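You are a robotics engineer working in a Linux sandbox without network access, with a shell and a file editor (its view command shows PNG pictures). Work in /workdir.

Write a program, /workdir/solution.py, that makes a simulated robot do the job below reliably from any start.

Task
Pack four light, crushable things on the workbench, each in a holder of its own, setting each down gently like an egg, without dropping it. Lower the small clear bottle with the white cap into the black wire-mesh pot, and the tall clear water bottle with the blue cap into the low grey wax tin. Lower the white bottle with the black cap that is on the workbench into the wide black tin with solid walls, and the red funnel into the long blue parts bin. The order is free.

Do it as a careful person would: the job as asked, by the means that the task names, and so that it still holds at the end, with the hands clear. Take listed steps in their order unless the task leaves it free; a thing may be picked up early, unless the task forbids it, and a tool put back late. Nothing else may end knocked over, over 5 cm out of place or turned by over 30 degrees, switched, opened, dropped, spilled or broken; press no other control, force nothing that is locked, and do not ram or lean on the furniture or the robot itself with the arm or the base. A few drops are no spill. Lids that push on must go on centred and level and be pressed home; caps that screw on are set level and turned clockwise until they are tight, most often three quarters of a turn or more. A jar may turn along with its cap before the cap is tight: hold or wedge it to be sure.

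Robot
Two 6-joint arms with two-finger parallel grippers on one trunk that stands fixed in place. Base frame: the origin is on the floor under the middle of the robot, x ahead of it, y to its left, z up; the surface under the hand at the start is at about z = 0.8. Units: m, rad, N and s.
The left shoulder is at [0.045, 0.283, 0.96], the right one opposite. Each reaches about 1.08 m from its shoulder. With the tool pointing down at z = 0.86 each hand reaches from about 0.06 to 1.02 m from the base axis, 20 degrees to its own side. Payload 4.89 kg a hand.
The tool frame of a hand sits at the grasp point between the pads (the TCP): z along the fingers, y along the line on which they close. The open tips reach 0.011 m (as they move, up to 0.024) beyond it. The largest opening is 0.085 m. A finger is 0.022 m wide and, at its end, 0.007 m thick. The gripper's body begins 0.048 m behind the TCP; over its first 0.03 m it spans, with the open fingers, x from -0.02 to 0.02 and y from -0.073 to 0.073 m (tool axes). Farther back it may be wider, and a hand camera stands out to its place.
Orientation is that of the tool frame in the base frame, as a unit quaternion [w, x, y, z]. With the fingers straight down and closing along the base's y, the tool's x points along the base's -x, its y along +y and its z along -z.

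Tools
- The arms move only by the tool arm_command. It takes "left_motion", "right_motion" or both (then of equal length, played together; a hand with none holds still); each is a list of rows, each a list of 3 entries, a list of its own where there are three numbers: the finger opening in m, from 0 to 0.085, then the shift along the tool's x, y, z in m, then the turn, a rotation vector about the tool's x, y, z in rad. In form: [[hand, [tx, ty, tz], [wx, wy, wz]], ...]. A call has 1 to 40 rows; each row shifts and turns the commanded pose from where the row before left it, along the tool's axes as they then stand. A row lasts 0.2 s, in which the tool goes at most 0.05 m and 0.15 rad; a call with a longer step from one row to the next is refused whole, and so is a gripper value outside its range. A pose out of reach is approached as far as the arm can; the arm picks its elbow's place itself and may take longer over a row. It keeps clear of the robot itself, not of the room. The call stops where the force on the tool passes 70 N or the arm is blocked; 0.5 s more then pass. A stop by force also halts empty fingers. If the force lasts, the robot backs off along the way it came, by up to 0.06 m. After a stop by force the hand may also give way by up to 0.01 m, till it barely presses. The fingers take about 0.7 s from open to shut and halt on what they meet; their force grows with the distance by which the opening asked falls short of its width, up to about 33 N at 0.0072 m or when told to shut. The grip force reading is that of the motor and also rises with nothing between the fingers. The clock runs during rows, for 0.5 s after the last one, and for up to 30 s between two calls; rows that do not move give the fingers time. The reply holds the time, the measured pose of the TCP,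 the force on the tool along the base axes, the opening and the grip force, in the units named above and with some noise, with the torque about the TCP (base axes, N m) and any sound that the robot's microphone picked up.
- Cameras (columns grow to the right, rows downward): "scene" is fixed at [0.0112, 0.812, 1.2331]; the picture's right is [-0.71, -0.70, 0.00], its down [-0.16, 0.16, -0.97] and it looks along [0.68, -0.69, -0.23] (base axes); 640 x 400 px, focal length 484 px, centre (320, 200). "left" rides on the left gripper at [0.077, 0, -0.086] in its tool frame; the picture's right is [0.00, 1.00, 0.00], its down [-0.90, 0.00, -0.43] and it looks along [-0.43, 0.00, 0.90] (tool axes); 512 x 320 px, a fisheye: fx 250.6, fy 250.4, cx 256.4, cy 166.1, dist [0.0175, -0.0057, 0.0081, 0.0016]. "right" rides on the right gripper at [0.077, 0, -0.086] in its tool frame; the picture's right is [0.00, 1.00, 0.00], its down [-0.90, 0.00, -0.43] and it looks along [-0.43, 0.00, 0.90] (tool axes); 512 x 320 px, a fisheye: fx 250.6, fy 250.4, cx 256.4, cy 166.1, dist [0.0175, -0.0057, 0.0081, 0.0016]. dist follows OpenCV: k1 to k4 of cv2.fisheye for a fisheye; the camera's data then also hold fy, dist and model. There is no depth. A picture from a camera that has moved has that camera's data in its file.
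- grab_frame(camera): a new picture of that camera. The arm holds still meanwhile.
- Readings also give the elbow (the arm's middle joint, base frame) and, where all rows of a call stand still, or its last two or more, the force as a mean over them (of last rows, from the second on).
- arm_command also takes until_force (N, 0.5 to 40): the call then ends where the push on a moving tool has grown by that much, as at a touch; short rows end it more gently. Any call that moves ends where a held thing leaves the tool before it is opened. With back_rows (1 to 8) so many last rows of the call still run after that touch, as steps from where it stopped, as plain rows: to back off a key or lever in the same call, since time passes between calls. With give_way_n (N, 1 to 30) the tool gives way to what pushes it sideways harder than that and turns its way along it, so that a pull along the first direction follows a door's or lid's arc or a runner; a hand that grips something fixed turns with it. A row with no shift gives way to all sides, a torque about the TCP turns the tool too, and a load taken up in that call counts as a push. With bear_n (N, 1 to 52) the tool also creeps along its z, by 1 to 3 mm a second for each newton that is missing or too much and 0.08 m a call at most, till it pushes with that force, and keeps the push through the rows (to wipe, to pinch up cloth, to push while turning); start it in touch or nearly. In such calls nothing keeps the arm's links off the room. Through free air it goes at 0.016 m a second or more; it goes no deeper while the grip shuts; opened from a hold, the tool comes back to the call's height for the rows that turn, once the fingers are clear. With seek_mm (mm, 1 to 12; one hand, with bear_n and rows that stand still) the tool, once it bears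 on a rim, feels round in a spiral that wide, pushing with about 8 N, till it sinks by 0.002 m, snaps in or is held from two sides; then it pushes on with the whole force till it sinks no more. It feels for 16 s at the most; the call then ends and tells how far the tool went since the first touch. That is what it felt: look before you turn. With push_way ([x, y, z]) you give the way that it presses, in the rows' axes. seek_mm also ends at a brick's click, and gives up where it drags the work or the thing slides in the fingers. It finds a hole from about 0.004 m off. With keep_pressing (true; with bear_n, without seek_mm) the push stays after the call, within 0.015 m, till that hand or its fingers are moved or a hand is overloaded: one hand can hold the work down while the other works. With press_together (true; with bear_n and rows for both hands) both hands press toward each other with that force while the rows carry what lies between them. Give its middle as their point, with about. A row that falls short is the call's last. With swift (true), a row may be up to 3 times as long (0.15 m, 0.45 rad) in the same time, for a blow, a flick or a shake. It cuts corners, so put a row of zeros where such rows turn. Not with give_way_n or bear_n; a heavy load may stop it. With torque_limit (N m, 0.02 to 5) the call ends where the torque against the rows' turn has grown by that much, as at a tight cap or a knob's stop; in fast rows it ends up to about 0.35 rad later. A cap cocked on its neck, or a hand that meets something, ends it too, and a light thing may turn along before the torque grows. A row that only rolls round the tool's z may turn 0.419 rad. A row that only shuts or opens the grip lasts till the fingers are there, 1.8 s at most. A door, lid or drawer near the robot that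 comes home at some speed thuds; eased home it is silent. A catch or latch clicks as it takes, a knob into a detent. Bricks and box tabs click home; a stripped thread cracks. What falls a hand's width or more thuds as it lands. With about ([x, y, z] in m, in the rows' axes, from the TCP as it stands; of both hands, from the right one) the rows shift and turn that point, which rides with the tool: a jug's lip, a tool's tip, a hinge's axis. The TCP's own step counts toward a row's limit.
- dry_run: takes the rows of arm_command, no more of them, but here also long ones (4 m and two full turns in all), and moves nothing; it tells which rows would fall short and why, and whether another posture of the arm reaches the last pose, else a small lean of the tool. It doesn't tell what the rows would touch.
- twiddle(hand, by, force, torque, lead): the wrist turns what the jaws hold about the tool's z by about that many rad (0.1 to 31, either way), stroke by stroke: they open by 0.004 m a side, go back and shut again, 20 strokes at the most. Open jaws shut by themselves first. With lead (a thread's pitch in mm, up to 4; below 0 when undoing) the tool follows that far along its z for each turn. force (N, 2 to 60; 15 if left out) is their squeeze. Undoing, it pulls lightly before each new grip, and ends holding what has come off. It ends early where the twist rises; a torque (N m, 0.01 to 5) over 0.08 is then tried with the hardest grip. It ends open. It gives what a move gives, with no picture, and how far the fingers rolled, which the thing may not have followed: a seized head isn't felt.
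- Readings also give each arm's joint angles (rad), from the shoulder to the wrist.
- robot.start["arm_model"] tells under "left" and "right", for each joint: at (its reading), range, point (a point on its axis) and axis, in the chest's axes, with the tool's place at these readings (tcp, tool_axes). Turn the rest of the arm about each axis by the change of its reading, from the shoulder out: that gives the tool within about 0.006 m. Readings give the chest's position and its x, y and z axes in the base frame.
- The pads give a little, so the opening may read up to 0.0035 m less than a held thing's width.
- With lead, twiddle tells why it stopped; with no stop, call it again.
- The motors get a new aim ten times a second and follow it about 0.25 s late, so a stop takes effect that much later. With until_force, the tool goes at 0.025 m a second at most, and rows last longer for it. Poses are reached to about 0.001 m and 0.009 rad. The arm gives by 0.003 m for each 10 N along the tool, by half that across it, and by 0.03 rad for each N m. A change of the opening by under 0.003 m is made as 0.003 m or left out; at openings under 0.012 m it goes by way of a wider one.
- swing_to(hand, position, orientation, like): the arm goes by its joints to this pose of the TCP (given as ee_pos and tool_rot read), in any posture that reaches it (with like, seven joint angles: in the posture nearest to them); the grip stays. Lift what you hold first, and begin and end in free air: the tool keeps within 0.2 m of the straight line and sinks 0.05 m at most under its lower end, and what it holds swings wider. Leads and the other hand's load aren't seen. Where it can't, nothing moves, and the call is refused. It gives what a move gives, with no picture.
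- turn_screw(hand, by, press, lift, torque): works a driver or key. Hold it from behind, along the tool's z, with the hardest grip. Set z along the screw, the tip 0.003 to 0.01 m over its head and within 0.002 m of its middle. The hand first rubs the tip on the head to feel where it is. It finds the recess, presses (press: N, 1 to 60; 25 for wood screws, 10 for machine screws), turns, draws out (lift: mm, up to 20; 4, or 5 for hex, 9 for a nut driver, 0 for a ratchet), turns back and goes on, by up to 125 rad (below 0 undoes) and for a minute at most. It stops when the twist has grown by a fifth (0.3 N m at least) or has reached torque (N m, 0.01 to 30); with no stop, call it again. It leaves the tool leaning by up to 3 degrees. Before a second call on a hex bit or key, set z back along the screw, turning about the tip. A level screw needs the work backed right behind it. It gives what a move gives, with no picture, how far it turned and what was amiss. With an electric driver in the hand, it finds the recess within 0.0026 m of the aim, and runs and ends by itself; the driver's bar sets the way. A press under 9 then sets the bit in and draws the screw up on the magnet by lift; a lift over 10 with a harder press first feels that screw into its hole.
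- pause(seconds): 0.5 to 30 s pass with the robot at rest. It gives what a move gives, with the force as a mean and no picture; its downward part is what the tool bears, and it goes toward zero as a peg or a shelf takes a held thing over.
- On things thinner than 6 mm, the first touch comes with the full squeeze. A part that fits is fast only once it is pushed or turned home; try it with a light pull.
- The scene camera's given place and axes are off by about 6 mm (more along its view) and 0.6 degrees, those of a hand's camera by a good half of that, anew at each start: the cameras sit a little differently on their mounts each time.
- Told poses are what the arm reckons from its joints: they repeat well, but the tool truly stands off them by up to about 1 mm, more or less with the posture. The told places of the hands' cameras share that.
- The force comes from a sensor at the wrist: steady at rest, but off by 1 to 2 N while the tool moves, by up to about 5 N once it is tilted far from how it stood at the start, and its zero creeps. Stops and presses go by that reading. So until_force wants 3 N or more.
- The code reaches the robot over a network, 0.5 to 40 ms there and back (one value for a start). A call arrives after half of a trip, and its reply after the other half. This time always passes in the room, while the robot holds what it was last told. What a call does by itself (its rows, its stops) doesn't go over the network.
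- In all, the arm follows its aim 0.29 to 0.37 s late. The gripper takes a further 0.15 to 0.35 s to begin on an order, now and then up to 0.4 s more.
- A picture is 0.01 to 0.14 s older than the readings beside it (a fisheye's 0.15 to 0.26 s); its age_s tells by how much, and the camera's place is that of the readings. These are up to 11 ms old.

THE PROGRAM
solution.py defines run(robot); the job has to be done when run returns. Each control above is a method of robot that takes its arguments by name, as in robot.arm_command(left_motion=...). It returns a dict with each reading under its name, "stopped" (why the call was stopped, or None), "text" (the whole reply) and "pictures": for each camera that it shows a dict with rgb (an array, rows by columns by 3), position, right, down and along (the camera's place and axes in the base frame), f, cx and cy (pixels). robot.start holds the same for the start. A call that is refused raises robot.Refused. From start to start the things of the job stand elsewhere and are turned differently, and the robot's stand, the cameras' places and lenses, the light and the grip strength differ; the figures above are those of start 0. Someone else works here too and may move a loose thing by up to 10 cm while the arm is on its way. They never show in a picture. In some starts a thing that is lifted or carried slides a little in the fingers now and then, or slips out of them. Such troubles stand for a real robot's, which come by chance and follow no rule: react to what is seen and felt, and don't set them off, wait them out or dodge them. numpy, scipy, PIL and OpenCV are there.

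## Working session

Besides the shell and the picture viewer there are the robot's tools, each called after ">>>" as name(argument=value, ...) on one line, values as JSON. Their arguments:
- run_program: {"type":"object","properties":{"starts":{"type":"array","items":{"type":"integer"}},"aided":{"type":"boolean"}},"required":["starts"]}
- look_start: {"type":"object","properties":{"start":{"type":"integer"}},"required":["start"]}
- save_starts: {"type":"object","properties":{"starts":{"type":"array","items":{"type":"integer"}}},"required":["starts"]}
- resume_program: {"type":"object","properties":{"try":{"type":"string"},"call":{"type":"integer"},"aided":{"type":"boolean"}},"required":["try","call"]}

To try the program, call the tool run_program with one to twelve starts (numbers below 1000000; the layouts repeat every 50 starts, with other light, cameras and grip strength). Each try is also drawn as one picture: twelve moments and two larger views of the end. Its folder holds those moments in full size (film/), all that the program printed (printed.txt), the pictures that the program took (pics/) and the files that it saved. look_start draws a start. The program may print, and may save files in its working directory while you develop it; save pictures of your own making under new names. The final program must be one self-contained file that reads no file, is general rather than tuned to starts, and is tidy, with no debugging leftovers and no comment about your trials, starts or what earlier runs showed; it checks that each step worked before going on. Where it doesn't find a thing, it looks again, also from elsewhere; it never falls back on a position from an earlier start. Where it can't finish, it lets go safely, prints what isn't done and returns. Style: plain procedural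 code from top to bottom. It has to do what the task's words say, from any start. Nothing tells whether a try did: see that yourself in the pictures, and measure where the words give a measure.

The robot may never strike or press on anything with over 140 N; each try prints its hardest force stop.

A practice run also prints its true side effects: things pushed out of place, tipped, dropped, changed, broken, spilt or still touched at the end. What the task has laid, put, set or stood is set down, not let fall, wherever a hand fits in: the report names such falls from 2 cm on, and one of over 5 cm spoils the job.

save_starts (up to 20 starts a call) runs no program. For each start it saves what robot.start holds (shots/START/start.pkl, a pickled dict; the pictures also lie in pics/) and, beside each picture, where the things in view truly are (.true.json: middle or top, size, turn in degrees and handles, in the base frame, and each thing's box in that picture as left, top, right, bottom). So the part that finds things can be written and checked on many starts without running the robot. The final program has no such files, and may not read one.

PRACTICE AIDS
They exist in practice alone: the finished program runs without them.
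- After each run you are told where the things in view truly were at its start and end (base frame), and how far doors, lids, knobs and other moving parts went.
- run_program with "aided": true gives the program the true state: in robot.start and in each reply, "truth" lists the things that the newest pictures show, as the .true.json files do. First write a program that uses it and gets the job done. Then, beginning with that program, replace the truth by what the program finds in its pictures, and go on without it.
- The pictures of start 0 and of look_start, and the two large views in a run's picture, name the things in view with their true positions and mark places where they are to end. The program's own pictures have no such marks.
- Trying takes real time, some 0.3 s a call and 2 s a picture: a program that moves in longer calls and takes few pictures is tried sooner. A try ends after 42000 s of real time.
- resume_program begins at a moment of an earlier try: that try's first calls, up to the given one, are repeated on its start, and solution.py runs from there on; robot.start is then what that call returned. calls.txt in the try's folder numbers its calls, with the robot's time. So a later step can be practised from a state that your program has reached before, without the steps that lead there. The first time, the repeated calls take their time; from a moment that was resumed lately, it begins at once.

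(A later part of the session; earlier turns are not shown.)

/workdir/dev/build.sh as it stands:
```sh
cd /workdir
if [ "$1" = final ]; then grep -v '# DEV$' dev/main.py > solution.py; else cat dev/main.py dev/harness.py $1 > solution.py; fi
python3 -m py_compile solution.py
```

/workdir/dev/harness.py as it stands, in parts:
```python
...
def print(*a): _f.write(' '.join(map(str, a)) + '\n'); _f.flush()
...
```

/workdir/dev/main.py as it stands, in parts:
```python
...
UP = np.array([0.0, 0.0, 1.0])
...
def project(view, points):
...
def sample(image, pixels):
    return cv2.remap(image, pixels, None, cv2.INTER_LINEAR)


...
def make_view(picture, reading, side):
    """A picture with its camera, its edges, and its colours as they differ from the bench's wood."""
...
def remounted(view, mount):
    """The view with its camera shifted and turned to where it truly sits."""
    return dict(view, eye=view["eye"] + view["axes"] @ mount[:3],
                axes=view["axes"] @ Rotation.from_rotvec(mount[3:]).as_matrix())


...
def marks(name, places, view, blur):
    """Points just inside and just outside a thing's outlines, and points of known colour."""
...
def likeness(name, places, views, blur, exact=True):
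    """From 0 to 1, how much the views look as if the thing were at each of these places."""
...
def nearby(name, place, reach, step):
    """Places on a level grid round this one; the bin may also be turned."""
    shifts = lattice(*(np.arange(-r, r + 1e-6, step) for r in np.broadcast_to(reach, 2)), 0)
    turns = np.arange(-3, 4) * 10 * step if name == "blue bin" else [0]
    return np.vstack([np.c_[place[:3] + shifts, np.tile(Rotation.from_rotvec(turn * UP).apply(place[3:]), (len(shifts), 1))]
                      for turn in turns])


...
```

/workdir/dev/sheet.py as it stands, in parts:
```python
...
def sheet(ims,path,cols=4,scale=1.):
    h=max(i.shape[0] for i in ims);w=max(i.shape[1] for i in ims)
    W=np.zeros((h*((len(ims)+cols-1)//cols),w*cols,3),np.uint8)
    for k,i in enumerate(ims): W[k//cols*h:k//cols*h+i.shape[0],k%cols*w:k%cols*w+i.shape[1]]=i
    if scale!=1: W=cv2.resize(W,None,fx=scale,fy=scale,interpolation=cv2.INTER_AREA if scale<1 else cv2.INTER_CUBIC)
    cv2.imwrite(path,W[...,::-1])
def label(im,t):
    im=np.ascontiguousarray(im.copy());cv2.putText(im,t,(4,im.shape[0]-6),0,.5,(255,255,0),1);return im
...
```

```bash
cd /workdir && sed -n 315,345p dev/main.py; grep -E "^(search|mount|follow|CRASH)" runs/005_start8/trace.txt | head -16; cat dev/cal.py | head -80; cat dev/sheet.py
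```

```text
def find(name, views, guess, reach, taken=None):
    """The best place for the thing within reach of the guess and off the taken points, and its likeness."""
    step = .012 if name == "blue bin" else .005
    places = nearby(name, guess, reach, step)
    rough = np.concatenate([likeness(name, places[i:i + 4000], views, .7 * step, exact=False)
                            for i in range(0, len(places), 4000)])
    if taken is not None:
        radius = BIN_HALF[0] if name == "blue bin" else PROFILE[name][0][1]
        rough[cKDTree(taken[:, :2]).query(places[:, :2], distance_upper_bound=radius)[0] < radius - .008] = -1
    found = []
    while len(found) < 6 and (not found or rough.max() > 0):
        place = places[np.argmax(rough)]
        rough[apart(places, place) < 5 * step] = -1
        for fine in (step / 2.5, step / 10):
            close = nearby(name, place, 4 * fine, fine)
            scores = likeness(name, close, views, fine)
            place = close[np.argmax(scores)]
        found.append((place, scores.max()))
    return max(found, key=lambda item: item[1])


# ---------------------------------------------------------------- planning

def arm_base(side):
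    return np.array([.06, SIDES[side] * .42, .96])


def arm_balls(side, poses, opening):
    """Whether the arm reaches all these poses, and the middles and radii of balls that cover it."""
    sign, base, axes = SIDES[side], arm_base(side), tool_axes(poses)
search funnel [ 0.726 -0.089  0.8    0.     0.     1.   ] 0.73
search water bottle [0.721 0.064 0.8   0.    0.    1.   ] 0.72
search white bottle [0.724 0.172 0.8   0.    0.    1.   ] 0.45
search blue bin [ 0.912 -0.302  0.8    1.     0.     0.   ] 0.7
search black tin [0.909 0.393 0.8   0.    0.    1.   ] 0.71
search small bottle [0.806 0.052 0.8   0.    0.    1.   ] 0.52
search mesh pot [0.94  0.172 0.8   0.    0.    1.   ] 0.64
search wax tin [ 0.905 -0.03   0.8    0.     0.     1.   ] 0.44
mount {'left': array([-0.6,  2.4,  1.9, -2.8,  4. , -1.1]), 'right': array([ 2.1,  0.5, -0.5,  0.7, -3.2,  2.3])}
follow funnel [ 0.7295 -0.087   0.8     0.      0.      1.    ] 0.87 shift 0.004
follow funnel [ 0.7265 -0.0895  0.8     0.      0.      1.    ] 0.98 shift 0.0039
follow funnel [ 0.729 -0.087  0.8    0.     0.     1.   ] 0.89 shift 0.0035
follow funnel [ 0.727 -0.09   0.8    0.     0.     1.   ] 0.97 shift 0.0036
follow funnel [ 0.729  -0.0865  0.8     0.      0.      1.    ] 0.85 shift 0.004
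follow funnel [ 0.7265 -0.09    0.8     0.      0.      1.    ] 0.97 shift 0.0043
follow funnel [ 0.7295 -0.0865  0.8     0.      0.      1.    ] 0.87 shift 0.0046
import sys,pickle,glob,time,itertools;sys.path.insert(0,'dev')
from ev import *
from scipy.optimize import least_squares
def rays(view,px):
    K=np.array([[view['f'],0,view['cx']],[0,view['fy'],view['cy']],[0,0,1]])
    u=cv2.fisheye.undistortPoints(np.float64(px).reshape(-1,1,2),K,np.float64(view['dist'])).reshape(-1,2)
    return unit(np.c_[u,np.ones(len(u))])
def axes(v):
    u,_,vt=np.linalg.svd(np.c_[v['right'],v['down'],v['along']]);return u@vt
def calibrate(views,off=0.):
    sift=cv2.SIFT_create(contrastThreshold=.015,enable_precise_upscale=True)
    F=[]
    for v in views:
        kp,d=sift.detectAndCompute(cv2.cvtColor(v['rgb'],cv2.COLOR_RGB2GRAY),cv2.erode(np.uint8(v['free']),np.ones((15,15))))
        F.append((rays(v,np.array([k.pt for k in kp])+off),d))
    A,B,I,J=[],[],[],[];cnt=[]
    for i,j in itertools.combinations(range(len(views)),2):
        m=[a for a,b in cv2.BFMatcher().knnMatch(F[i][1],F[j][1],k=2) if a.distance<.75*b.distance]
        for a in m: A.append(F[i][0][a.queryIdx]);B.append(F[j][0][a.trainIdx]);I.append(i);J.append(j)
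    A,B,I,J=map(np.array,(A,B,I,J))
    R=np.array([axes(v) for v in views]);P=np.array([v['position'] for v in views])
    def miss(x):
        r=R@Rotation.from_rotvec(x[3:]).as_matrix();p=P+R@x[:3]
        a=np.einsum('nij,nj->ni',r[I],A);b=np.einsum('nij,nj->ni',r[J],B);t=unit(p[J]-p[I])
        ta,tb=np.cross(t,a),np.cross(t,b)
        return 250*np.sum(ta*b,1)/np.sqrt(np.sum(ta**2+tb**2,1))
    x=np.zeros(6);prior=np.array([.004]*3+[.006]*3)
    for lim in (10,3,1):
        ok=abs(miss(x))<lim
        o=least_squares(lambda x:np.r_[miss(x)[ok],.3*x/prior],x,loss='cauchy',f_scale=lim/3,x_scale=prior);x=o.x
    return x,ok.sum(),(ok&(I==0)).sum(),np.median(abs(miss(x)[ok]))
def fix(v,x):
    v=dict(v);R=axes(v);v['position']=v['position']+R@x[:3];v['right'],v['down'],v['along']=(R@Rotation.from_rotvec(x[3:]).as_matrix()).T;return v
if __name__=='__main__':
  for f in sorted(glob.glob('runs/004_*/log.pkl')):
    s=f.split('start')[1].split('/')[0];st=pickle.load(open(f'shots/{s}/start.pkl','rb'))
    for side in('left','right'):
        L=[l for l in pickle.load(open(f,'rb')) if l[1]==side]
        V=[mv(side,st['pictures'][side],st)]+[mv(l[1],l[2],l[4]) for l in L[:2]+[l for l in L if l[0].startswith('hover')]]
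        x,n,n0,med=calibrate(V);e=[]
        for l in L:
            k=l[0].split()[0]
            if k not in('near','pre'):continue
            nm=TN[l[0].split(' ',1)[1]];nm=HOLD[nm] if k=='pre' else nm
            if nm=='blue bin':continue
            t=[tpose(t) for t in l[3] if TN.get(t['name'])==nm][0]
            e.append('%.1f,%.1f'%tuple(1000*(find(nm,[fix(mv(l[1],l[2],l[4]),x)],t,.02,1)[0][1]-t)[:2]))
        print(s,side[0],np.round(x*1000,1),n,n0,'%.2f'%med,*e)
import pickle,sys,cv2,numpy as np
def sheet(ims,path,cols=4,scale=1.):
    h=max(i.shape[0] for i in ims);w=max(i.shape[1] for i in ims)
    W=np.zeros((h*((len(ims)+cols-1)//cols),w*cols,3),np.uint8)
    for k,i in enumerate(ims): W[k//cols*h:k//cols*h+i.shape[0],k%cols*w:k%cols*w+i.shape[1]]=i
    if scale!=1: W=cv2.resize(W,None,fx=scale,fy=scale,interpolation=cv2.INTER_AREA if scale<1 else cv2.INTER_CUBIC)
    cv2.imwrite(path,W[...,::-1])
def label(im,t):
    im=np.ascontiguousarray(im.copy());cv2.putText(im,t,(4,im.shape[0]-6),0,.5,(255,255,0),1);return im
if __name__=='__main__':
    L=pickle.load(open(sys.argv[1],'rb'))
    sheet([label(l[2]['rgb'],l[0]) for l in L if l[1]!='scene' and l[0].split()[0] in sys.argv[2:]],'dev/m.png',len(sys.argv)-2,.8)
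```

```bash
cd /workdir && python3 -c "
import pickle,numpy as np
L,m=pickle.load(open('runs/005_start10/log.pkl','rb'))
for i in (6,12,13):
    w,cam,p,tr,rd=L[i]
    print({k:v for k,v in p.items() if k!='rgb'})
    print(rd['right_ee_pos'],rd['right_tool_rot'])
print(L[12][3])
"; ls runs/005_start10/pics | head; cat runs/005_start10/pics/026_right.json
```

```text
{'position': array([ 0.6028, -0.2577,  1.245 ]), 'right': array([ 0.0406,  0.9992, -0.0039]), 'down': array([ 0.9019, -0.035 ,  0.4305]), 'along': array([ 0.43  , -0.021 , -0.9026]), 'f': 250.6, 'cx': 256.4, 'cy': 166.1, 'fy': 250.4, 'dist': array([ 0.0175, -0.0057,  0.0081,  0.0016]), 'model': 'fisheye', 'age_s': 0.247}
[0.6798, -0.2603, 1.1602] [0.0, 0.02, 1.0, -0.002]
{'position': array([ 0.7025, -0.1725,  1.1931]), 'right': array([ 4.612e-01, -8.873e-01,  4.000e-04]), 'down': array([-0.8781, -0.4563,  0.1446]), 'along': array([-0.1282, -0.067 , -0.9895]), 'f': 250.6, 'cx': 256.4, 'cy': 166.1, 'fy': 250.4, 'dist': array([ 0.0175, -0.0057,  0.0081,  0.0016]), 'model': 'fisheye', 'age_s': 0.254}
[0.6601, -0.1955, 1.0896] [-0.035, 0.961, 0.234, 0.145]
{'position': array([ 0.7052, -0.1701,  1.0439]), 'right': array([ 4.607e-01, -8.876e-01,  1.000e-04]), 'down': array([-0.8782, -0.4558,  0.1445]), 'along': array([-0.1282, -0.0667, -0.9895]), 'f': 250.6, 'cx': 256.4, 'cy': 166.1, 'fy': 250.4, 'dist': array([ 0.0175, -0.0057,  0.0081,  0.0016]), 'model': 'fisheye', 'age_s': 0.252}
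[0.6628, -0.193, 0.9401] [-0.035, 0.961, 0.234, 0.145]
[{'name': 'empty dye bottle', 'centre': [0.673, 0.451, 0.871], 'size': [0.056, 0.056, 0.142], 'yaw': 14.0, 'tilt': 0, 'foot_top_z': [0.8, 0.942]}, {'name': 'old dye tin', 'centre': [0.872, 0.415, 0.856], 'size': [0.12, 0.117, 0.112], 'yaw': 95.0, 'tilt': 0, 'foot_top_z': [0.8, 0.912]}, {'name': 'small bottle', 'centre': [0.761, 0.083, 0.874], 'size': [0.047, 0.045, 0.149], 'yaw': -85.0, 'tilt': 0, 'foot_top_z': [0.8, 0.949]}, {'name': 'pen pot', 'centre': [0.869, 0.266, 0.849], 'size': [0.08, 0.08, 0.098], 'yaw': 147.0, 'tilt': 0, 'foot_top_z': [0.8, 0.898]}, {'name': 'water bottle', 'centre': [0.819, -0.068, 0.905], 'size': [0.061, 0.059, 0.21], 'yaw': -3.0, 'tilt': 0, 'foot_top_z': [0.8, 1.01]}, {'name': 'wax tin', 'centre': [0.879, 0.036, 0.825], 'size': [0.086, 0.086, 0.05], 'yaw': 102.0, 'tilt': 0, 'foot_top_z': [0.8, 0.85]}, {'name': 'funnel', 'centre': [0.672, -0.196, 0.847], 'size': [0.101, 0.086, 0.094], 'yaw': -17.0, 'tilt': 0, 'foot_top_z': [0.8, 0.894]}, {'name': 'buckle bin', 'centre': [0.86, -0.25, 0.862], 'size': [0.15, 0.235, 0.125], 'yaw': 0.0, 'tilt': 0, 'foot_top_z': [0.8, 0.925], 'handles': [[0.86, -0.364, 0.865]]}, {'name': 'bottle cap', 'centre': [0.819, -0.068, 1.006], 'size': [0.032, 0.032, 0.014], 'yaw': -3.0, 'tilt': 0, 'foot_top_z': [0.999, 1.013]}, {'name': 'dye bottle cap', 'centre': [0.673, 0.451, 0.938], 'size': [0.033, 0.032, 0.015], 'yaw': 14.0, 'tilt': 0, 'foot_top_z': [0.93, 0.945]}, {'name': 'bottle cap', 'centre': [0.761, 0.083, 0.945], 'size': [0.029, 0.028, 0.013], 'yaw': -85.0, 'tilt': 0, 'foot_top_z': [0.939, 0.952]}, {'name': 'sponge', 'centre': [0.99, -0.2, 0.816], 'corners': [[0.968, -0.151, 0.803], [0.953, -0.239, 0.803], [1.012, -0.249, 0.817], [1.027, -0.161, 0.829]], 'top_z':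 0.832}, {'name': 'sanding block', 'centre': [0.98, -0.08, 0.808], 'size': [0.115, 0.054, 0.017], 'yaw': 84.0, 'tilt': 0, 'foot_top_z': [0.8, 0.817]}, {'name': 'leather offcut', 'centre': [0.89, -0.45, 0.801], 'corners': [[0.86, -0.429, 0.801], [0.854, -0.447, 0.801], [0.92, -0.471, 0.801], [0.926, -0.453, 0.801]], 'top_z': 0.801, 'own_corners': [[0.92, -0.471, 0.801], [0.926, -0.453, 0.801], [0.86, -0.429, 0.801], [0.854, -0.447, 0.801]], 'lies_open': 1.0}]
000_left.json
000_left.png
000_right.json
000_right.png
000_scene.json
000_scene.png
002_left.json
002_left.png
005_left.json
005_left.pngcat: runs/005_start10/pics/026_right.json: No such file or directory
```

```bash
cd /workdir && cat dev/plantest.py | head -30; cat > dev/lib.py <<'E'
import sys,pickle,glob;sys.path.insert(0,'/workdir/dev')
import numpy as np,cv2
from main import *
import main
from sheet import sheet,label
np.set_printoptions(suppress=True,precision=4,linewidth=200)
TN={'small bottle':'small bottle','water bottle':'water bottle','empty dye bottle':'white bottle','funnel':'funnel','pen pot':'mesh pot','wax tin':'wax tin','old dye tin':'black tin','buckle bin':'blue bin'}
def tplace(t):
    n=TN[t['name']];c=np.array(t['centre']);y=np.radians(t['yaw']);d=np.r_[np.cos(y),np.sin(y),0]
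    if n=='funnel':c=c-.0075*d
    return np.r_[c[:2],t['foot_top_z'][0],d if n=='blue bin' else UP]
def truth(l): return {TN[t['name']]:tplace(t) for t in l[3] if t['name'] in TN}
def load(d):
    L,m=pickle.load(open(d+'/log.pkl','rb'));return L,m
def view_of(l,m=None):
    v=make_view(l[2],l[4],l[1]);return remounted(v,m[l[1]]) if m else v
def overlay(v,places,S=3,col=(0,255,0),im=None):
    if im is None: im=cv2.resize(v['rgb'],None,fx=S,fy=S,interpolation=cv2.INTER_CUBIC)
    for n,p in places.items():
        a,b,_=marks(n,p[None],v,0)
        for q in project(v,(a+b)/2)[0]: cv2.circle(im,tuple(np.int32(np.round((q+.5)*S-.5))),1,col,-1)
    return im
E
python3 -c "
import sys;sys.path.insert(0,'dev')
from lib import *
L,m=load('runs/005_start10')
ims=[]
for i in (12,13):
    v=view_of(L[i],m);T=truth(L[i]);im=overlay(v,T)
    overlay(view_of(L[i]),T,col=(255,255,0),im=im)
    ims.append(im[:800,200:1400])
sheet(ims,'dev/m.png',1)
"
```

```text
import sys,json,time;sys.path.insert(0,'dev')
from main import *
TN={'small bottle':'small bottle','water bottle':'water bottle','empty dye bottle':'white bottle','funnel':'funnel','pen pot':'mesh pot','wax tin':'wax tin','old dye tin':'black tin','buckle bin':'blue bin'}
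def tpose(t):
    c=np.array(t['centre'][:2]);a=np.radians(t['yaw']);d=np.array([np.cos(a),np.sin(a)])
    if t['name']=='funnel': c=c-.0075*d
    return np.r_[c,t['foot_top_z'][0],np.r_[d,0] if t['name']=='buckle bin' else UP]
def layout(s): return {TN[t['name']]:tpose(t) for c in('scene','left','right') for t in json.load(open(f'shots/{s}/pics/000_{c}.true.json'))['things'] if t['name'] in TN}
if __name__=='__main__':
  for s in range(20):
    P=layout(s);left=list(HOLDER);o=[];t0=time.time()
    while left:
        n=next_job(P,left);p=plan_job(P,n);P[n]=seat(P,n);left.remove(n)
        o.append('%s %s %.0f l%.2f h%.1f/%.1f'%(n[:5],p['side'][0],p['room']*1000,p['take'][4],p['take'][3],p['put'][3]))
    print(s,' | '.join(o),'%.0fs'%(time.time()-t0))
```

View /workdir/dev/m.png

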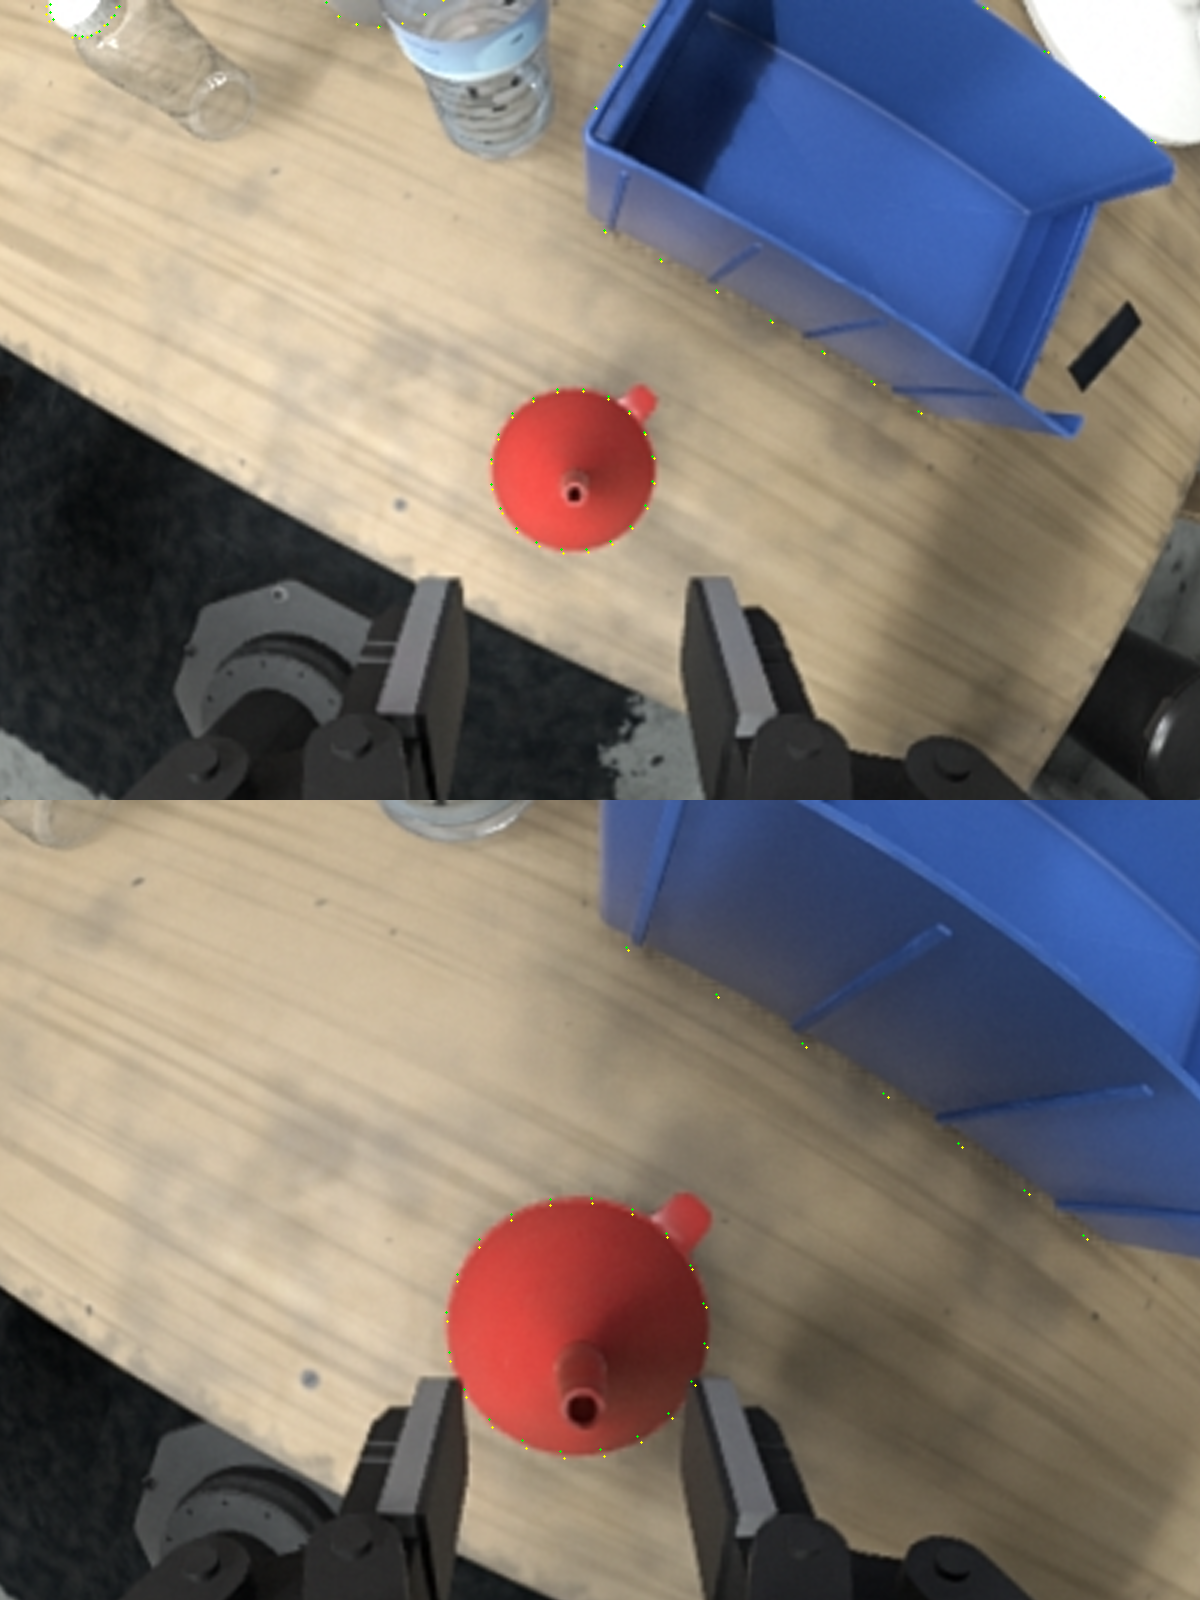

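```bash
cd /workdir && python3 -c "
import sys;sys.path.insert(0,'dev')
from lib import *
L,m=load('runs/005_start10')
np.set_printoptions(precision=2)
for i in (12,13):
    v=view_of(L[i],m);T=truth(L[i]);P=nearby('funnel',T['funnel'],.006,.001)
    s=likeness('funnel',P,[v],.0005);print(s.reshape(13,13))
    w=np.maximum(s-.7*s.max(),0);print(1000*(w@P/w.sum()-T['funnel']))
"
```

```text
[[0.32 0.37 0.43 0.47 0.51 0.52 0.5  0.46 0.42 0.4  0.39 0.36 0.33]
 [0.38 0.46 0.57 0.65 0.66 0.65 0.63 0.6  0.53 0.49 0.45 0.4  0.36]
 [0.45 0.56 0.7  0.78 0.79 0.77 0.75 0.7  0.66 0.59 0.51 0.46 0.4 ]
 [0.5  0.64 0.75 0.82 0.82 0.8  0.78 0.76 0.75 0.71 0.61 0.5  0.43]
 [0.55 0.68 0.76 0.8  0.8  0.8  0.79 0.78 0.78 0.79 0.71 0.58 0.46]
 [0.57 0.68 0.75 0.77 0.8  0.79 0.79 0.79 0.81 0.82 0.77 0.63 0.51]
 [0.58 0.68 0.73 0.76 0.77 0.78 0.79 0.81 0.83 0.84 0.8  0.66 0.53]
 [0.54 0.65 0.7  0.74 0.76 0.78 0.79 0.82 0.84 0.85 0.79 0.67 0.53]
 [0.51 0.61 0.66 0.69 0.72 0.75 0.79 0.82 0.84 0.82 0.75 0.62 0.5 ]
 [0.48 0.58 0.66 0.69 0.72 0.74 0.76 0.78 0.79 0.76 0.67 0.55 0.45]
 [0.45 0.54 0.62 0.69 0.72 0.74 0.75 0.74 0.71 0.66 0.56 0.46 0.38]
 [0.42 0.49 0.56 0.63 0.67 0.69 0.69 0.66 0.61 0.53 0.45 0.38 0.33]
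 [0.39 0.44 0.49 0.53 0.57 0.59 0.58 0.54 0.49 0.44 0.37 0.31 0.27]]
[-0.06 -0.08 -0.    0.    0.   -0.  ]
[[0.17 0.19 0.2  0.21 0.24 0.27 0.33 0.38 0.34 0.31 0.3  0.28 0.23]
 [0.22 0.26 0.24 0.29 0.36 0.4  0.45 0.45 0.42 0.36 0.34 0.31 0.29]
 [0.28 0.31 0.36 0.46 0.58 0.65 0.63 0.59 0.54 0.43 0.36 0.34 0.31]
 [0.34 0.44 0.54 0.71 0.82 0.85 0.83 0.73 0.6  0.5  0.42 0.37 0.32]
 [0.41 0.54 0.71 0.87 0.93 0.94 0.93 0.88 0.7  0.53 0.41 0.35 0.31]
 [0.47 0.63 0.81 0.92 0.95 0.95 0.94 0.92 0.8  0.59 0.45 0.35 0.28]
 [0.46 0.63 0.82 0.92 0.95 0.95 0.94 0.91 0.81 0.6  0.45 0.32 0.26]
 [0.42 0.54 0.72 0.84 0.9  0.92 0.92 0.86 0.75 0.59 0.39 0.31 0.24]
 [0.38 0.46 0.58 0.71 0.78 0.79 0.78 0.7  0.62 0.48 0.35 0.26 0.2 ]
 [0.35 0.41 0.47 0.56 0.62 0.65 0.59 0.54 0.41 0.33 0.27 0.21 0.16]
 [0.29 0.36 0.41 0.45 0.47 0.51 0.45 0.4  0.32 0.25 0.2  0.13 0.12]
 [0.25 0.26 0.32 0.34 0.34 0.35 0.36 0.33 0.27 0.22 0.2  0.17 0.11]
 [0.23 0.22 0.22 0.25 0.26 0.28 0.31 0.28 0.26 0.21 0.2  0.18 0.14]]
[-0.57 -0.99 -0.    0.    0.    0.  ]
```

```bash
cd /workdir && python3 - <<'E'
s=open('dev/main.py').read()
old='''        for fine in (step / 2.5, step / 10):
            close = nearby(name, place, 4 * fine, fine)
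            scores = likeness(name, close, views, fine)
            place = close[np.argmax(scores)]
'''
new='''        for fine in (step / 2.5, step / 5):
            close = nearby(name, place, 5 * fine, fine)
            scores = likeness(name, close, views, fine)
            place = np.average(close, 0, np.maximum(scores - .75 * scores.max(), 1e-9))
'''
assert old in s
open('dev/main.py','w').write(s.replace(old,new))
E
sh dev/build.sh
```

```text
(no output)
```

>>> run_program(starts=[10,8], aided=true)

```text
start 10: the program ran to its end; ended at 201 s after 88 calls; force stops 0; side effects: none; picture: runs/006_start10/film.png
truly, at the start (base frame, m): empty dye bottle middle [0.673, 0.451, 0.871], turned 14.0 degrees; old dye tin middle [0.872, 0.415, 0.856], turned 95.0 degrees; small bottle middle [0.761, 0.083, 0.874], turned -85.0 degrees; pen pot middle [0.869, 0.266, 0.849], turned 147.0 degrees; water bottle middle [0.819, -0.068, 0.905], turned -3.0 degrees; wax tin middle [0.879, 0.036, 0.825], turned 102.0 degrees; funnel middle [0.672, -0.196, 0.847], turned -17.0 degrees; buckle bin middle [0.86, -0.25, 0.862], turned 0.0 degrees; dye bottle cap middle [0.673, 0.451, 0.938], turned 14.0 degrees; bottle cap middle [0.761, 0.083, 0.945], turned -85.0 degrees; bottle cap middle [0.819, -0.068, 1.006], turned -3.0 degrees
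truly, at the end (base frame, m): empty dye bottle middle [0.872, 0.416, 0.875], turned 11.0 degrees; old dye tin middle [0.872, 0.415, 0.856], turned 95.0 degrees; small bottle middle [0.869, 0.266, 0.878], turned -69.0 degrees; pen pot middle [0.869, 0.266, 0.849], turned 147.0 degrees; water bottle middle [0.819, -0.068, 0.905], turned -3.0 degrees; wax tin middle [0.879, 0.036, 0.825], turned 102.0 degrees; funnel middle [0.867, -0.255, 0.851], turned -25.0 degrees; buckle bin middle [0.86, -0.25, 0.863], turned 0.0 degrees; bottle cap middle [0.819, -0.068, 1.006], turned -3.0 degrees; sanding block middle [0.98, -0.08, 0.808], turned 84.0 degrees; dye roller middle [1.001, 0.057, 0.821], turned to -0.0 degrees (shut 0.0, open 360.0); sponge middle [0.99, -0.2, 0.816]; wooden edge slicker middle [1.048, -0.09, 0.813], turned 92.0 degrees; roller box middle [1.0, 0.08, 0.816], turned -90.0 degrees; roller box flap middle [1.007, 0.104, 0.831], turned to -0.0 degrees (shut 0.0, open 115.0); bottle cap middle [0.869, 0.266, 0.949], turned -69.0 degrees
truly, parts that move: roller box flap turns from 0 (shut) to 115 (open) degrees: -0 at the start, -0 to -0 on the way, -0 at the end; dye roller turns from 0 (shut) to 360 (open) degrees: -0 at the start, -0 to -0 on the way, -0 at the end; desk fan vanes turns from 0 (shut) to 180 (open) degrees: 0 at the start, 0 to 0 on the way, 0 at the end; peg jaw turns from 0 (shut) to 27 (open) degrees: -0 at the start, -0 to -0 on the way, -0 at the end; peg jaw turns from 0 (shut) to 27 (open) degrees: -0 at the start, -0 to -0 on the way, -0 at the end; peg jaw turns from 0 (shut) to 27 (open) degrees: -0 at the start, -0 to -0 on the way, -0 at the end

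start 8: the program ran to its end; ended at 273 s after 116 calls; force stops 0; side effects: none; picture: runs/006_start8/film.png
truly, at the start (base frame, m): empty dye bottle middle [0.724, 0.173, 0.871], turned 141.0 degrees; old dye tin middle [0.908, 0.392, 0.856], turned -74.0 degrees; small bottle middle [0.806, 0.053, 0.874], turned -101.0 degrees; pen pot middle [0.941, 0.172, 0.849], turned -95.0 degrees; water bottle middle [0.721, 0.065, 0.905], turned -65.0 degrees; wax tin middle [0.905, -0.03, 0.825], turned 41.0 degrees; funnel middle [0.728, -0.096, 0.847], turned -82.0 degrees; buckle bin middle [0.91, -0.3, 0.862], turned 0.0 degrees; bottle cap middle [0.721, 0.065, 1.006], turned -65.0 degrees; dye bottle cap middle [0.724, 0.173, 0.938], turned 141.0 degrees; bottle cap middle [0.806, 0.053, 0.945], turned -101.0 degrees
truly, at the end (base frame, m): empty dye bottle middle [0.91, 0.393, 0.875], turned 160.0 degrees; old dye tin middle [0.908, 0.392, 0.856], turned -74.0 degrees; small bottle middle [0.931, 0.174, 0.878], turned -90.0 degrees; pen pot middle [0.941, 0.172, 0.849], turned -95.0 degrees; water bottle middle [0.903, -0.03, 0.909], turned -77.0 degrees; wax tin middle [0.905, -0.03, 0.825], turned 41.0 degrees; funnel middle [0.908, -0.311, 0.851], turned -94.0 degrees; buckle bin middle [0.91, -0.3, 0.863], turned 0.0 degrees
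truly, parts that move: roller box flap turns from 0 (shut) to 115 (open) degrees: -0 at the start, -0 to -0 on the way, -0 at the end; dye roller turns from 0 (shut) to 360 (open) degrees: -0 at the start, -0 to -0 on the way, -0 at the end; desk fan vanes turns from 0 (shut) to 180 (open) degrees: 0 at the start, 0 to 0 on the way, 0 at the end; desk fan speed dial turns from 0 (shut) to 120 (open) degrees: 0 at the start, 0 to 0 on the way, 0 at the end; peg jaw turns from 0 (shut) to 27 (open) degrees: -0 at the start, -0 to -0 on the way, -0 at the end; peg jaw turns from 0 (shut) to 27 (open) degrees: -0 at the start, -0 to -0 on the way, -0 at the end; spray bottle trigger turns from 0 (shut) to 20 (open) degrees: -0 at the start, -0 to -0 on the way, -0 at the end
```

```bash
cd /workdir && tail -n 22 runs/006_start10/trace.txt | cut -c1-200; echo; grep -vE "^(plan|search)|first_look|/play" runs/006_start8/trace.txt | cut -c1-170
```

```text
plan water bottle {'worth': np.float64(0.04518610271646471), 'room': np.float64(0.08195665637345773), 'side': 'left', 'take': array([ 0.8146, -0.0644,  1.0188, -0.6914,  0.42  ]), 'put': array([ 0.874
  #83 approach/move/play left t 196.4 [0.8151, -0.0646, 1.1172] F [1.0, -0.4, 0.3] op 0.0579 0.0581 0.1  
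  #84 pic 30 ('approach/look', 'water bottle') [('water bottle', [0.819, -0.068, 0.905], 0), ('wax tin', [0.879, 0.036, 0.825], 0)]
follow water bottle [ 0.8182 -0.0675  0.8     0.      0.      1.    ] 0.95 shift 0.001
  #85 approach/move/play left t 198.4 [0.8138, -0.0644, 1.0692] F [0.9, -0.3, 0.7] op 0.0579 0.0581 0.0  
  #86 pic 31 ('approach/look', 'water bottle') [('water bottle', [0.819, -0.068, 0.905], 0), ('wax tin', [0.879, 0.036, 0.825], 0)]
follow water bottle [ 0.8177 -0.0674  0.8     0.      0.      1.    ] 0.93 shift 0.0005
  #87 grasp/feel_down/play left t 201.3 [0.8135, -0.0632, 1.0185] F [0.8, -0.8, 1.1] op 0.0579 0.0581 0.1  
  #88 pic 32 ('grasp/look', 'water bottle') [('water bottle', [0.819, -0.068, 0.905], 0), ('wax tin', [0.879, 0.036, 0.825], 0)]
at water bottle [ 0.8193 -0.0671  0.8     0.      0.      1.    ] 0.02
CRASH Traceback (most recent call last):
  File "solution.py", line 697, in run
    try: _run(_R(robot))
         ~~~~^^^^^^^^^^^
  File "solution.py", line 659, in run
    grasp(rig, places, name, plan)
    ~~~~~^^^^^^^^^^^^^^^^^^^^^^^^^
  File "solution.py", line 601, in grasp
    raise Trouble("it is not between the fingers")
<run_path>.Trouble: it is not between the fingers

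cpu 26.723874681

mount {'left': array([-0.6,  2.3,  1.8, -2.9,  3.7, -1. ]), 'right': array([ 2.2,  0.5, -0.3,  0.5, -3.1,  2.3])}
  #26 pic 12 ('approach/look', 'funnel') [('funnel', [0.728, -0.096, 0.847], 0), ('blue bin', [0.91, -0.3, 0.862], 0)]
follow funnel [ 0.7279 -0.088   0.8     0.      0.      1.    ] 0.86 shift 0.0015
  #28 pic 13 ('approach/look', 'funnel') [('funnel', [0.779, -0.17, 0.847], 0), ('blue bin', [0.91, -0.3, 0.862], 0)]
follow funnel [ 0.7779 -0.1639  0.8     0.      0.      1.    ] 0.81 shift 0.0909
  #31 pic 14 ('approach/look', 'funnel') [('funnel', [0.779, -0.17, 0.847], 0), ('blue bin', [0.91, -0.3, 0.862], 0)]
follow funnel [ 0.7785 -0.1612  0.8     0.      0.      1.    ] 0.84 shift 0.0027
  #33 pic 15 ('approach/look', 'funnel') [('funnel', [0.779, -0.17, 0.847], 0), ('blue bin', [0.91, -0.3, 0.862], 0)]
follow funnel [ 0.7774 -0.1634  0.8     0.      0.      1.    ] 0.89 shift 0.0025
  #35 pic 16 ('grasp/look', 'funnel') [('funnel', [0.779, -0.17, 0.847], 0), ('blue bin', [0.91, -0.3, 0.862], 0)]
at funnel [ 0.7777 -0.164   0.8     0.      0.      1.    ] 0.88
  #40 pic 17 ('carry/look', 'funnel') [('funnel', [0.83, -0.331, 1.048], 0), ('blue bin', [0.91, -0.3, 0.862], 0)]
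held funnel [ 0.0015 -0.0002 -0.      0.      0.      0.    ] 0.73
follow blue bin [ 0.9096 -0.3043  0.8     0.9987 -0.0043  0.    ] 0.94 shift 0.003
  #42 pic 18 ('carry/look', 'funnel') [('funnel', [0.909, -0.311, 1.047], 0), ('blue bin', [0.91, -0.3, 0.862], 0)]
touch [-0.0007 -0.0002 -0.0007  0.0037  0.0067]
  #48 pic 19 ('set_down/look', 'funnel') [('funnel', [0.908, -0.311, 0.851], 0), ('blue bin', [0.91, -0.3, 0.863], 0)]
after funnel [ 0.9075 -0.3001  0.804   0.      0.      1.    ] 0.56
  #51 pic 20 ('approach/look', 'white bottle') [('white bottle', [0.724, 0.173, 0.871], 0), ('black tin', [0.908, 0.392, 0.856], 0)]
follow white bottle [0.7236 0.1727 0.8    0.     0.     1.    ] 0.74 shift 0.0004
  #53 pic 21 ('approach/look', 'white bottle') [('white bottle', [0.724, 0.173, 0.871], 0), ('black tin', [0.908, 0.392, 0.856], 0)]
follow white bottle [0.7225 0.173  0.8    0.     0.     1.    ] 0.57 shift 0.0011
  #55 pic 22 ('grasp/look', 'white bottle') [('white bottle', [0.724, 0.173, 0.871], 0), ('black tin', [0.908, 0.392, 0.856], 0)]
at white bottle [0.7233 0.1726 0.8    0.     0.     1.    ] 0.35
  #60 pic 23 ('carry/look', 'white bottle') [('white bottle', [0.812, 0.409, 1.017], 1), ('black tin', [0.908, 0.392, 0.856], 0)]
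held white bottle [ 0.0008 -0.0002  0.      0.      0.      0.    ] 0.47
follow black tin [0.9082 0.3916 0.8    0.     0.     1.    ] 0.86 shift 0.0014
  #62 pic 24 ('carry/look', 'white bottle') [('white bottle', [0.909, 0.393, 1.016], 0), ('black tin', [0.908, 0.392, 0.856], 0)]
touch [-0.0001 -0.0002 -0.0003  0.0033  0.0042]
  #68 pic 25 ('set_down/look', 'white bottle') [('white bottle', [0.91, 0.393, 0.875], 0), ('black tin', [0.908, 0.392, 0.856], 0)]
after white bottle [0.9091 0.3928 0.804  0.     0.     1.    ] 0.57
  #71 pic 26 ('approach/look', 'water bottle') [('water bottle', [0.721, 0.065, 0.905], 0), ('wax tin', [0.905, -0.03, 0.825], 0)]
follow water bottle [0.7218 0.0644 0.8    0.     0.     1.    ] 0.85 shift 0.0012
  #73 pic 27 ('approach/look', 'water bottle') [('water bottle', [0.721, 0.065, 0.905], 0), ('wax tin', [0.905, -0.03, 0.825], 0)]
follow water bottle [0.7215 0.0642 0.8    0.     0.     1.    ] 0.64 shift 0.0004
  #75 pic 28 ('grasp/look', 'water bottle') [('water bottle', [0.721, 0.065, 0.905], 0), ('wax tin', [0.905, -0.03, 0.825], 0)]
at water bottle [0.7218 0.0643 0.8    0.     0.     1.    ] 0.82
  #80 pic 29 ('carry/look', 'water bottle') [('water bottle', [0.793, -0.098, 1.091], 1), ('wax tin', [0.905, -0.03, 0.825], 0)]
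held water bottle [ 0.0005 -0.0006  0.      0.      0.      0.    ] 0.86
follow wax tin [ 0.906 -0.031  0.8    0.     0.     1.   ] 0.66 shift 0.0009
  #82 pic 30 ('carry/look', 'water bottle') [('water bottle', [0.905, -0.031, 1.092], 0), ('wax tin', [0.905, -0.03, 0.825], 0)]
touch [-0.     -0.0004 -0.0008 -0.0001 -0.0032]
  #88 pic 31 ('set_down/look', 'water bottle') [('water bottle', [0.903, -0.03, 0.909], 0), ('wax tin', [0.905, -0.03, 0.825], 0)]
after water bottle [ 0.9035 -0.0309  0.804   0.      0.      1.    ] 0.92
  #91 pic 32 ('approach/look', 'small bottle') [('small bottle', [0.806, 0.053, 0.874], 0), ('mesh pot', [0.941, 0.172, 0.849], 0)]
follow small bottle [0.805  0.0527 0.8    0.     0.     1.    ] 0.76 shift 0.001
  #93 pic 33 ('approach/look', 'small bottle') [('small bottle', [0.806, 0.053, 0.874], 0), ('mesh pot', [0.941, 0.172, 0.849], 0)]
follow small bottle [0.8047 0.0528 0.8    0.     0.     1.    ] 0.64 shift 0.0004
  #95 pic 34 ('grasp/look', 'small bottle') [('small bottle', [0.806, 0.053, 0.874], 0), ('mesh pot', [0.941, 0.172, 0.849], 0)]
at small bottle [0.8055 0.0524 0.8    0.     0.     1.    ] 0.28
  #100 pic 35 ('carry/look', 'small bottle') [('small bottle', [0.849, 0.211, 1.005], 1), ('mesh pot', [0.941, 0.172, 0.849], 0)]
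held small bottle [ 0.01   -0.0027  0.      0.      0.     -0.    ] 0.26
follow mesh pot [0.9401 0.1718 0.8    0.     0.     1.    ] 0.69 shift 0.0005
  #102 pic 36 ('carry/look', 'small bottle') [('small bottle', [0.931, 0.175, 1.007], 1), ('mesh pot', [0.941, 0.172, 0.849], 0)]
touch [ 0.0003 -0.      0.0009  0.      0.0028]
  #108 pic 37 ('set_down/look', 'small bottle') [('small bottle', [0.931, 0.174, 0.878], 0), ('mesh pot', [0.941, 0.172, 0.849], 0)]
after small bottle [0.9295 0.1744 0.804  0.     0.     1.    ] 0.83
  #110 pic 38 ('tour/look', '') []
  #112 pic 39 ('tour/look', '') []
  #114 pic 40 ('tour/look', '') []
  #116 pic 41 ('tour/look', '') []
cpu 26.657665751
```

```bash
cd /workdir && python3 -c "
import sys;sys.path.insert(0,'dev')
from lib import *
ims=[]
for d,ii in (('006_start10',(32,)),('006_start8',(28,34,35,22,23))):
  L,m=load('runs/'+d)
  for i in ii:
    v=view_of(L[i],m);n=L[i][0][1];T=truth(L[i]);v['rgb']=np.uint8(v['rgb']*(.75+.25*v['free'][...,None]));im=overlay(v,{n:T[n]},2)
    ims.append(label(im[:,150:870],'%s %d'%(d,i)))
    a,b,p=marks(n,T[n][None],v,.001);print(n,[(c,sample(v[c],project(v,q)).mean(),sample(v['tone'],project(v,q)).mean((0,1)),sample(v['rgb'],project(v,q)).mean((0,1))) for c,q in p])
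sheet(ims,'dev/m.png',3,.85)
"
```

```text
water bottle [('sky', np.float32(0.02181961), array([-0.916 , -1.4217,  1.315 ], dtype=float32), array([22.8125, 49.125 , 87.3125]))]
water bottle [('sky', np.float32(0.8718341), array([ 0.2082, -0.7104,  0.7661], dtype=float32), array([151.3125, 200.75  , 253.5   ]))]
small bottle [('white', np.float32(0.57278776), array([-0.0982, -0.217 ,  0.3131], dtype=float32), array([162.375 , 166.5625, 164.5625]))]
small bottle [('white', np.float32(0.34219238), array([-0.307 , -0.2136,  0.2979], dtype=float32), array([125.25  , 128.5625, 127.125 ]))]
white bottle [('black', np.float32(0.8742279), array([-0.5665, -0.1929,  0.3848], dtype=float32), array([90.8125, 91.8125, 94.1875])), ('white', np.float32(0.40586695), array([-0.4059, -0.1746,  0.2674], dtype=float32), array([118.875, 118.25 , 112.5  ]))]
white bottle [('black', np.float32(0.93113285), array([-0.9823, -0.1866,  0.3592], dtype=float32), array([65.5625, 66.625 , 68.125 ])), ('white', np.float32(0.2902577), array([-0.7542, -0.1612,  0.2651], dtype=float32), array([92.  , 92.25, 88.  ]))]
```

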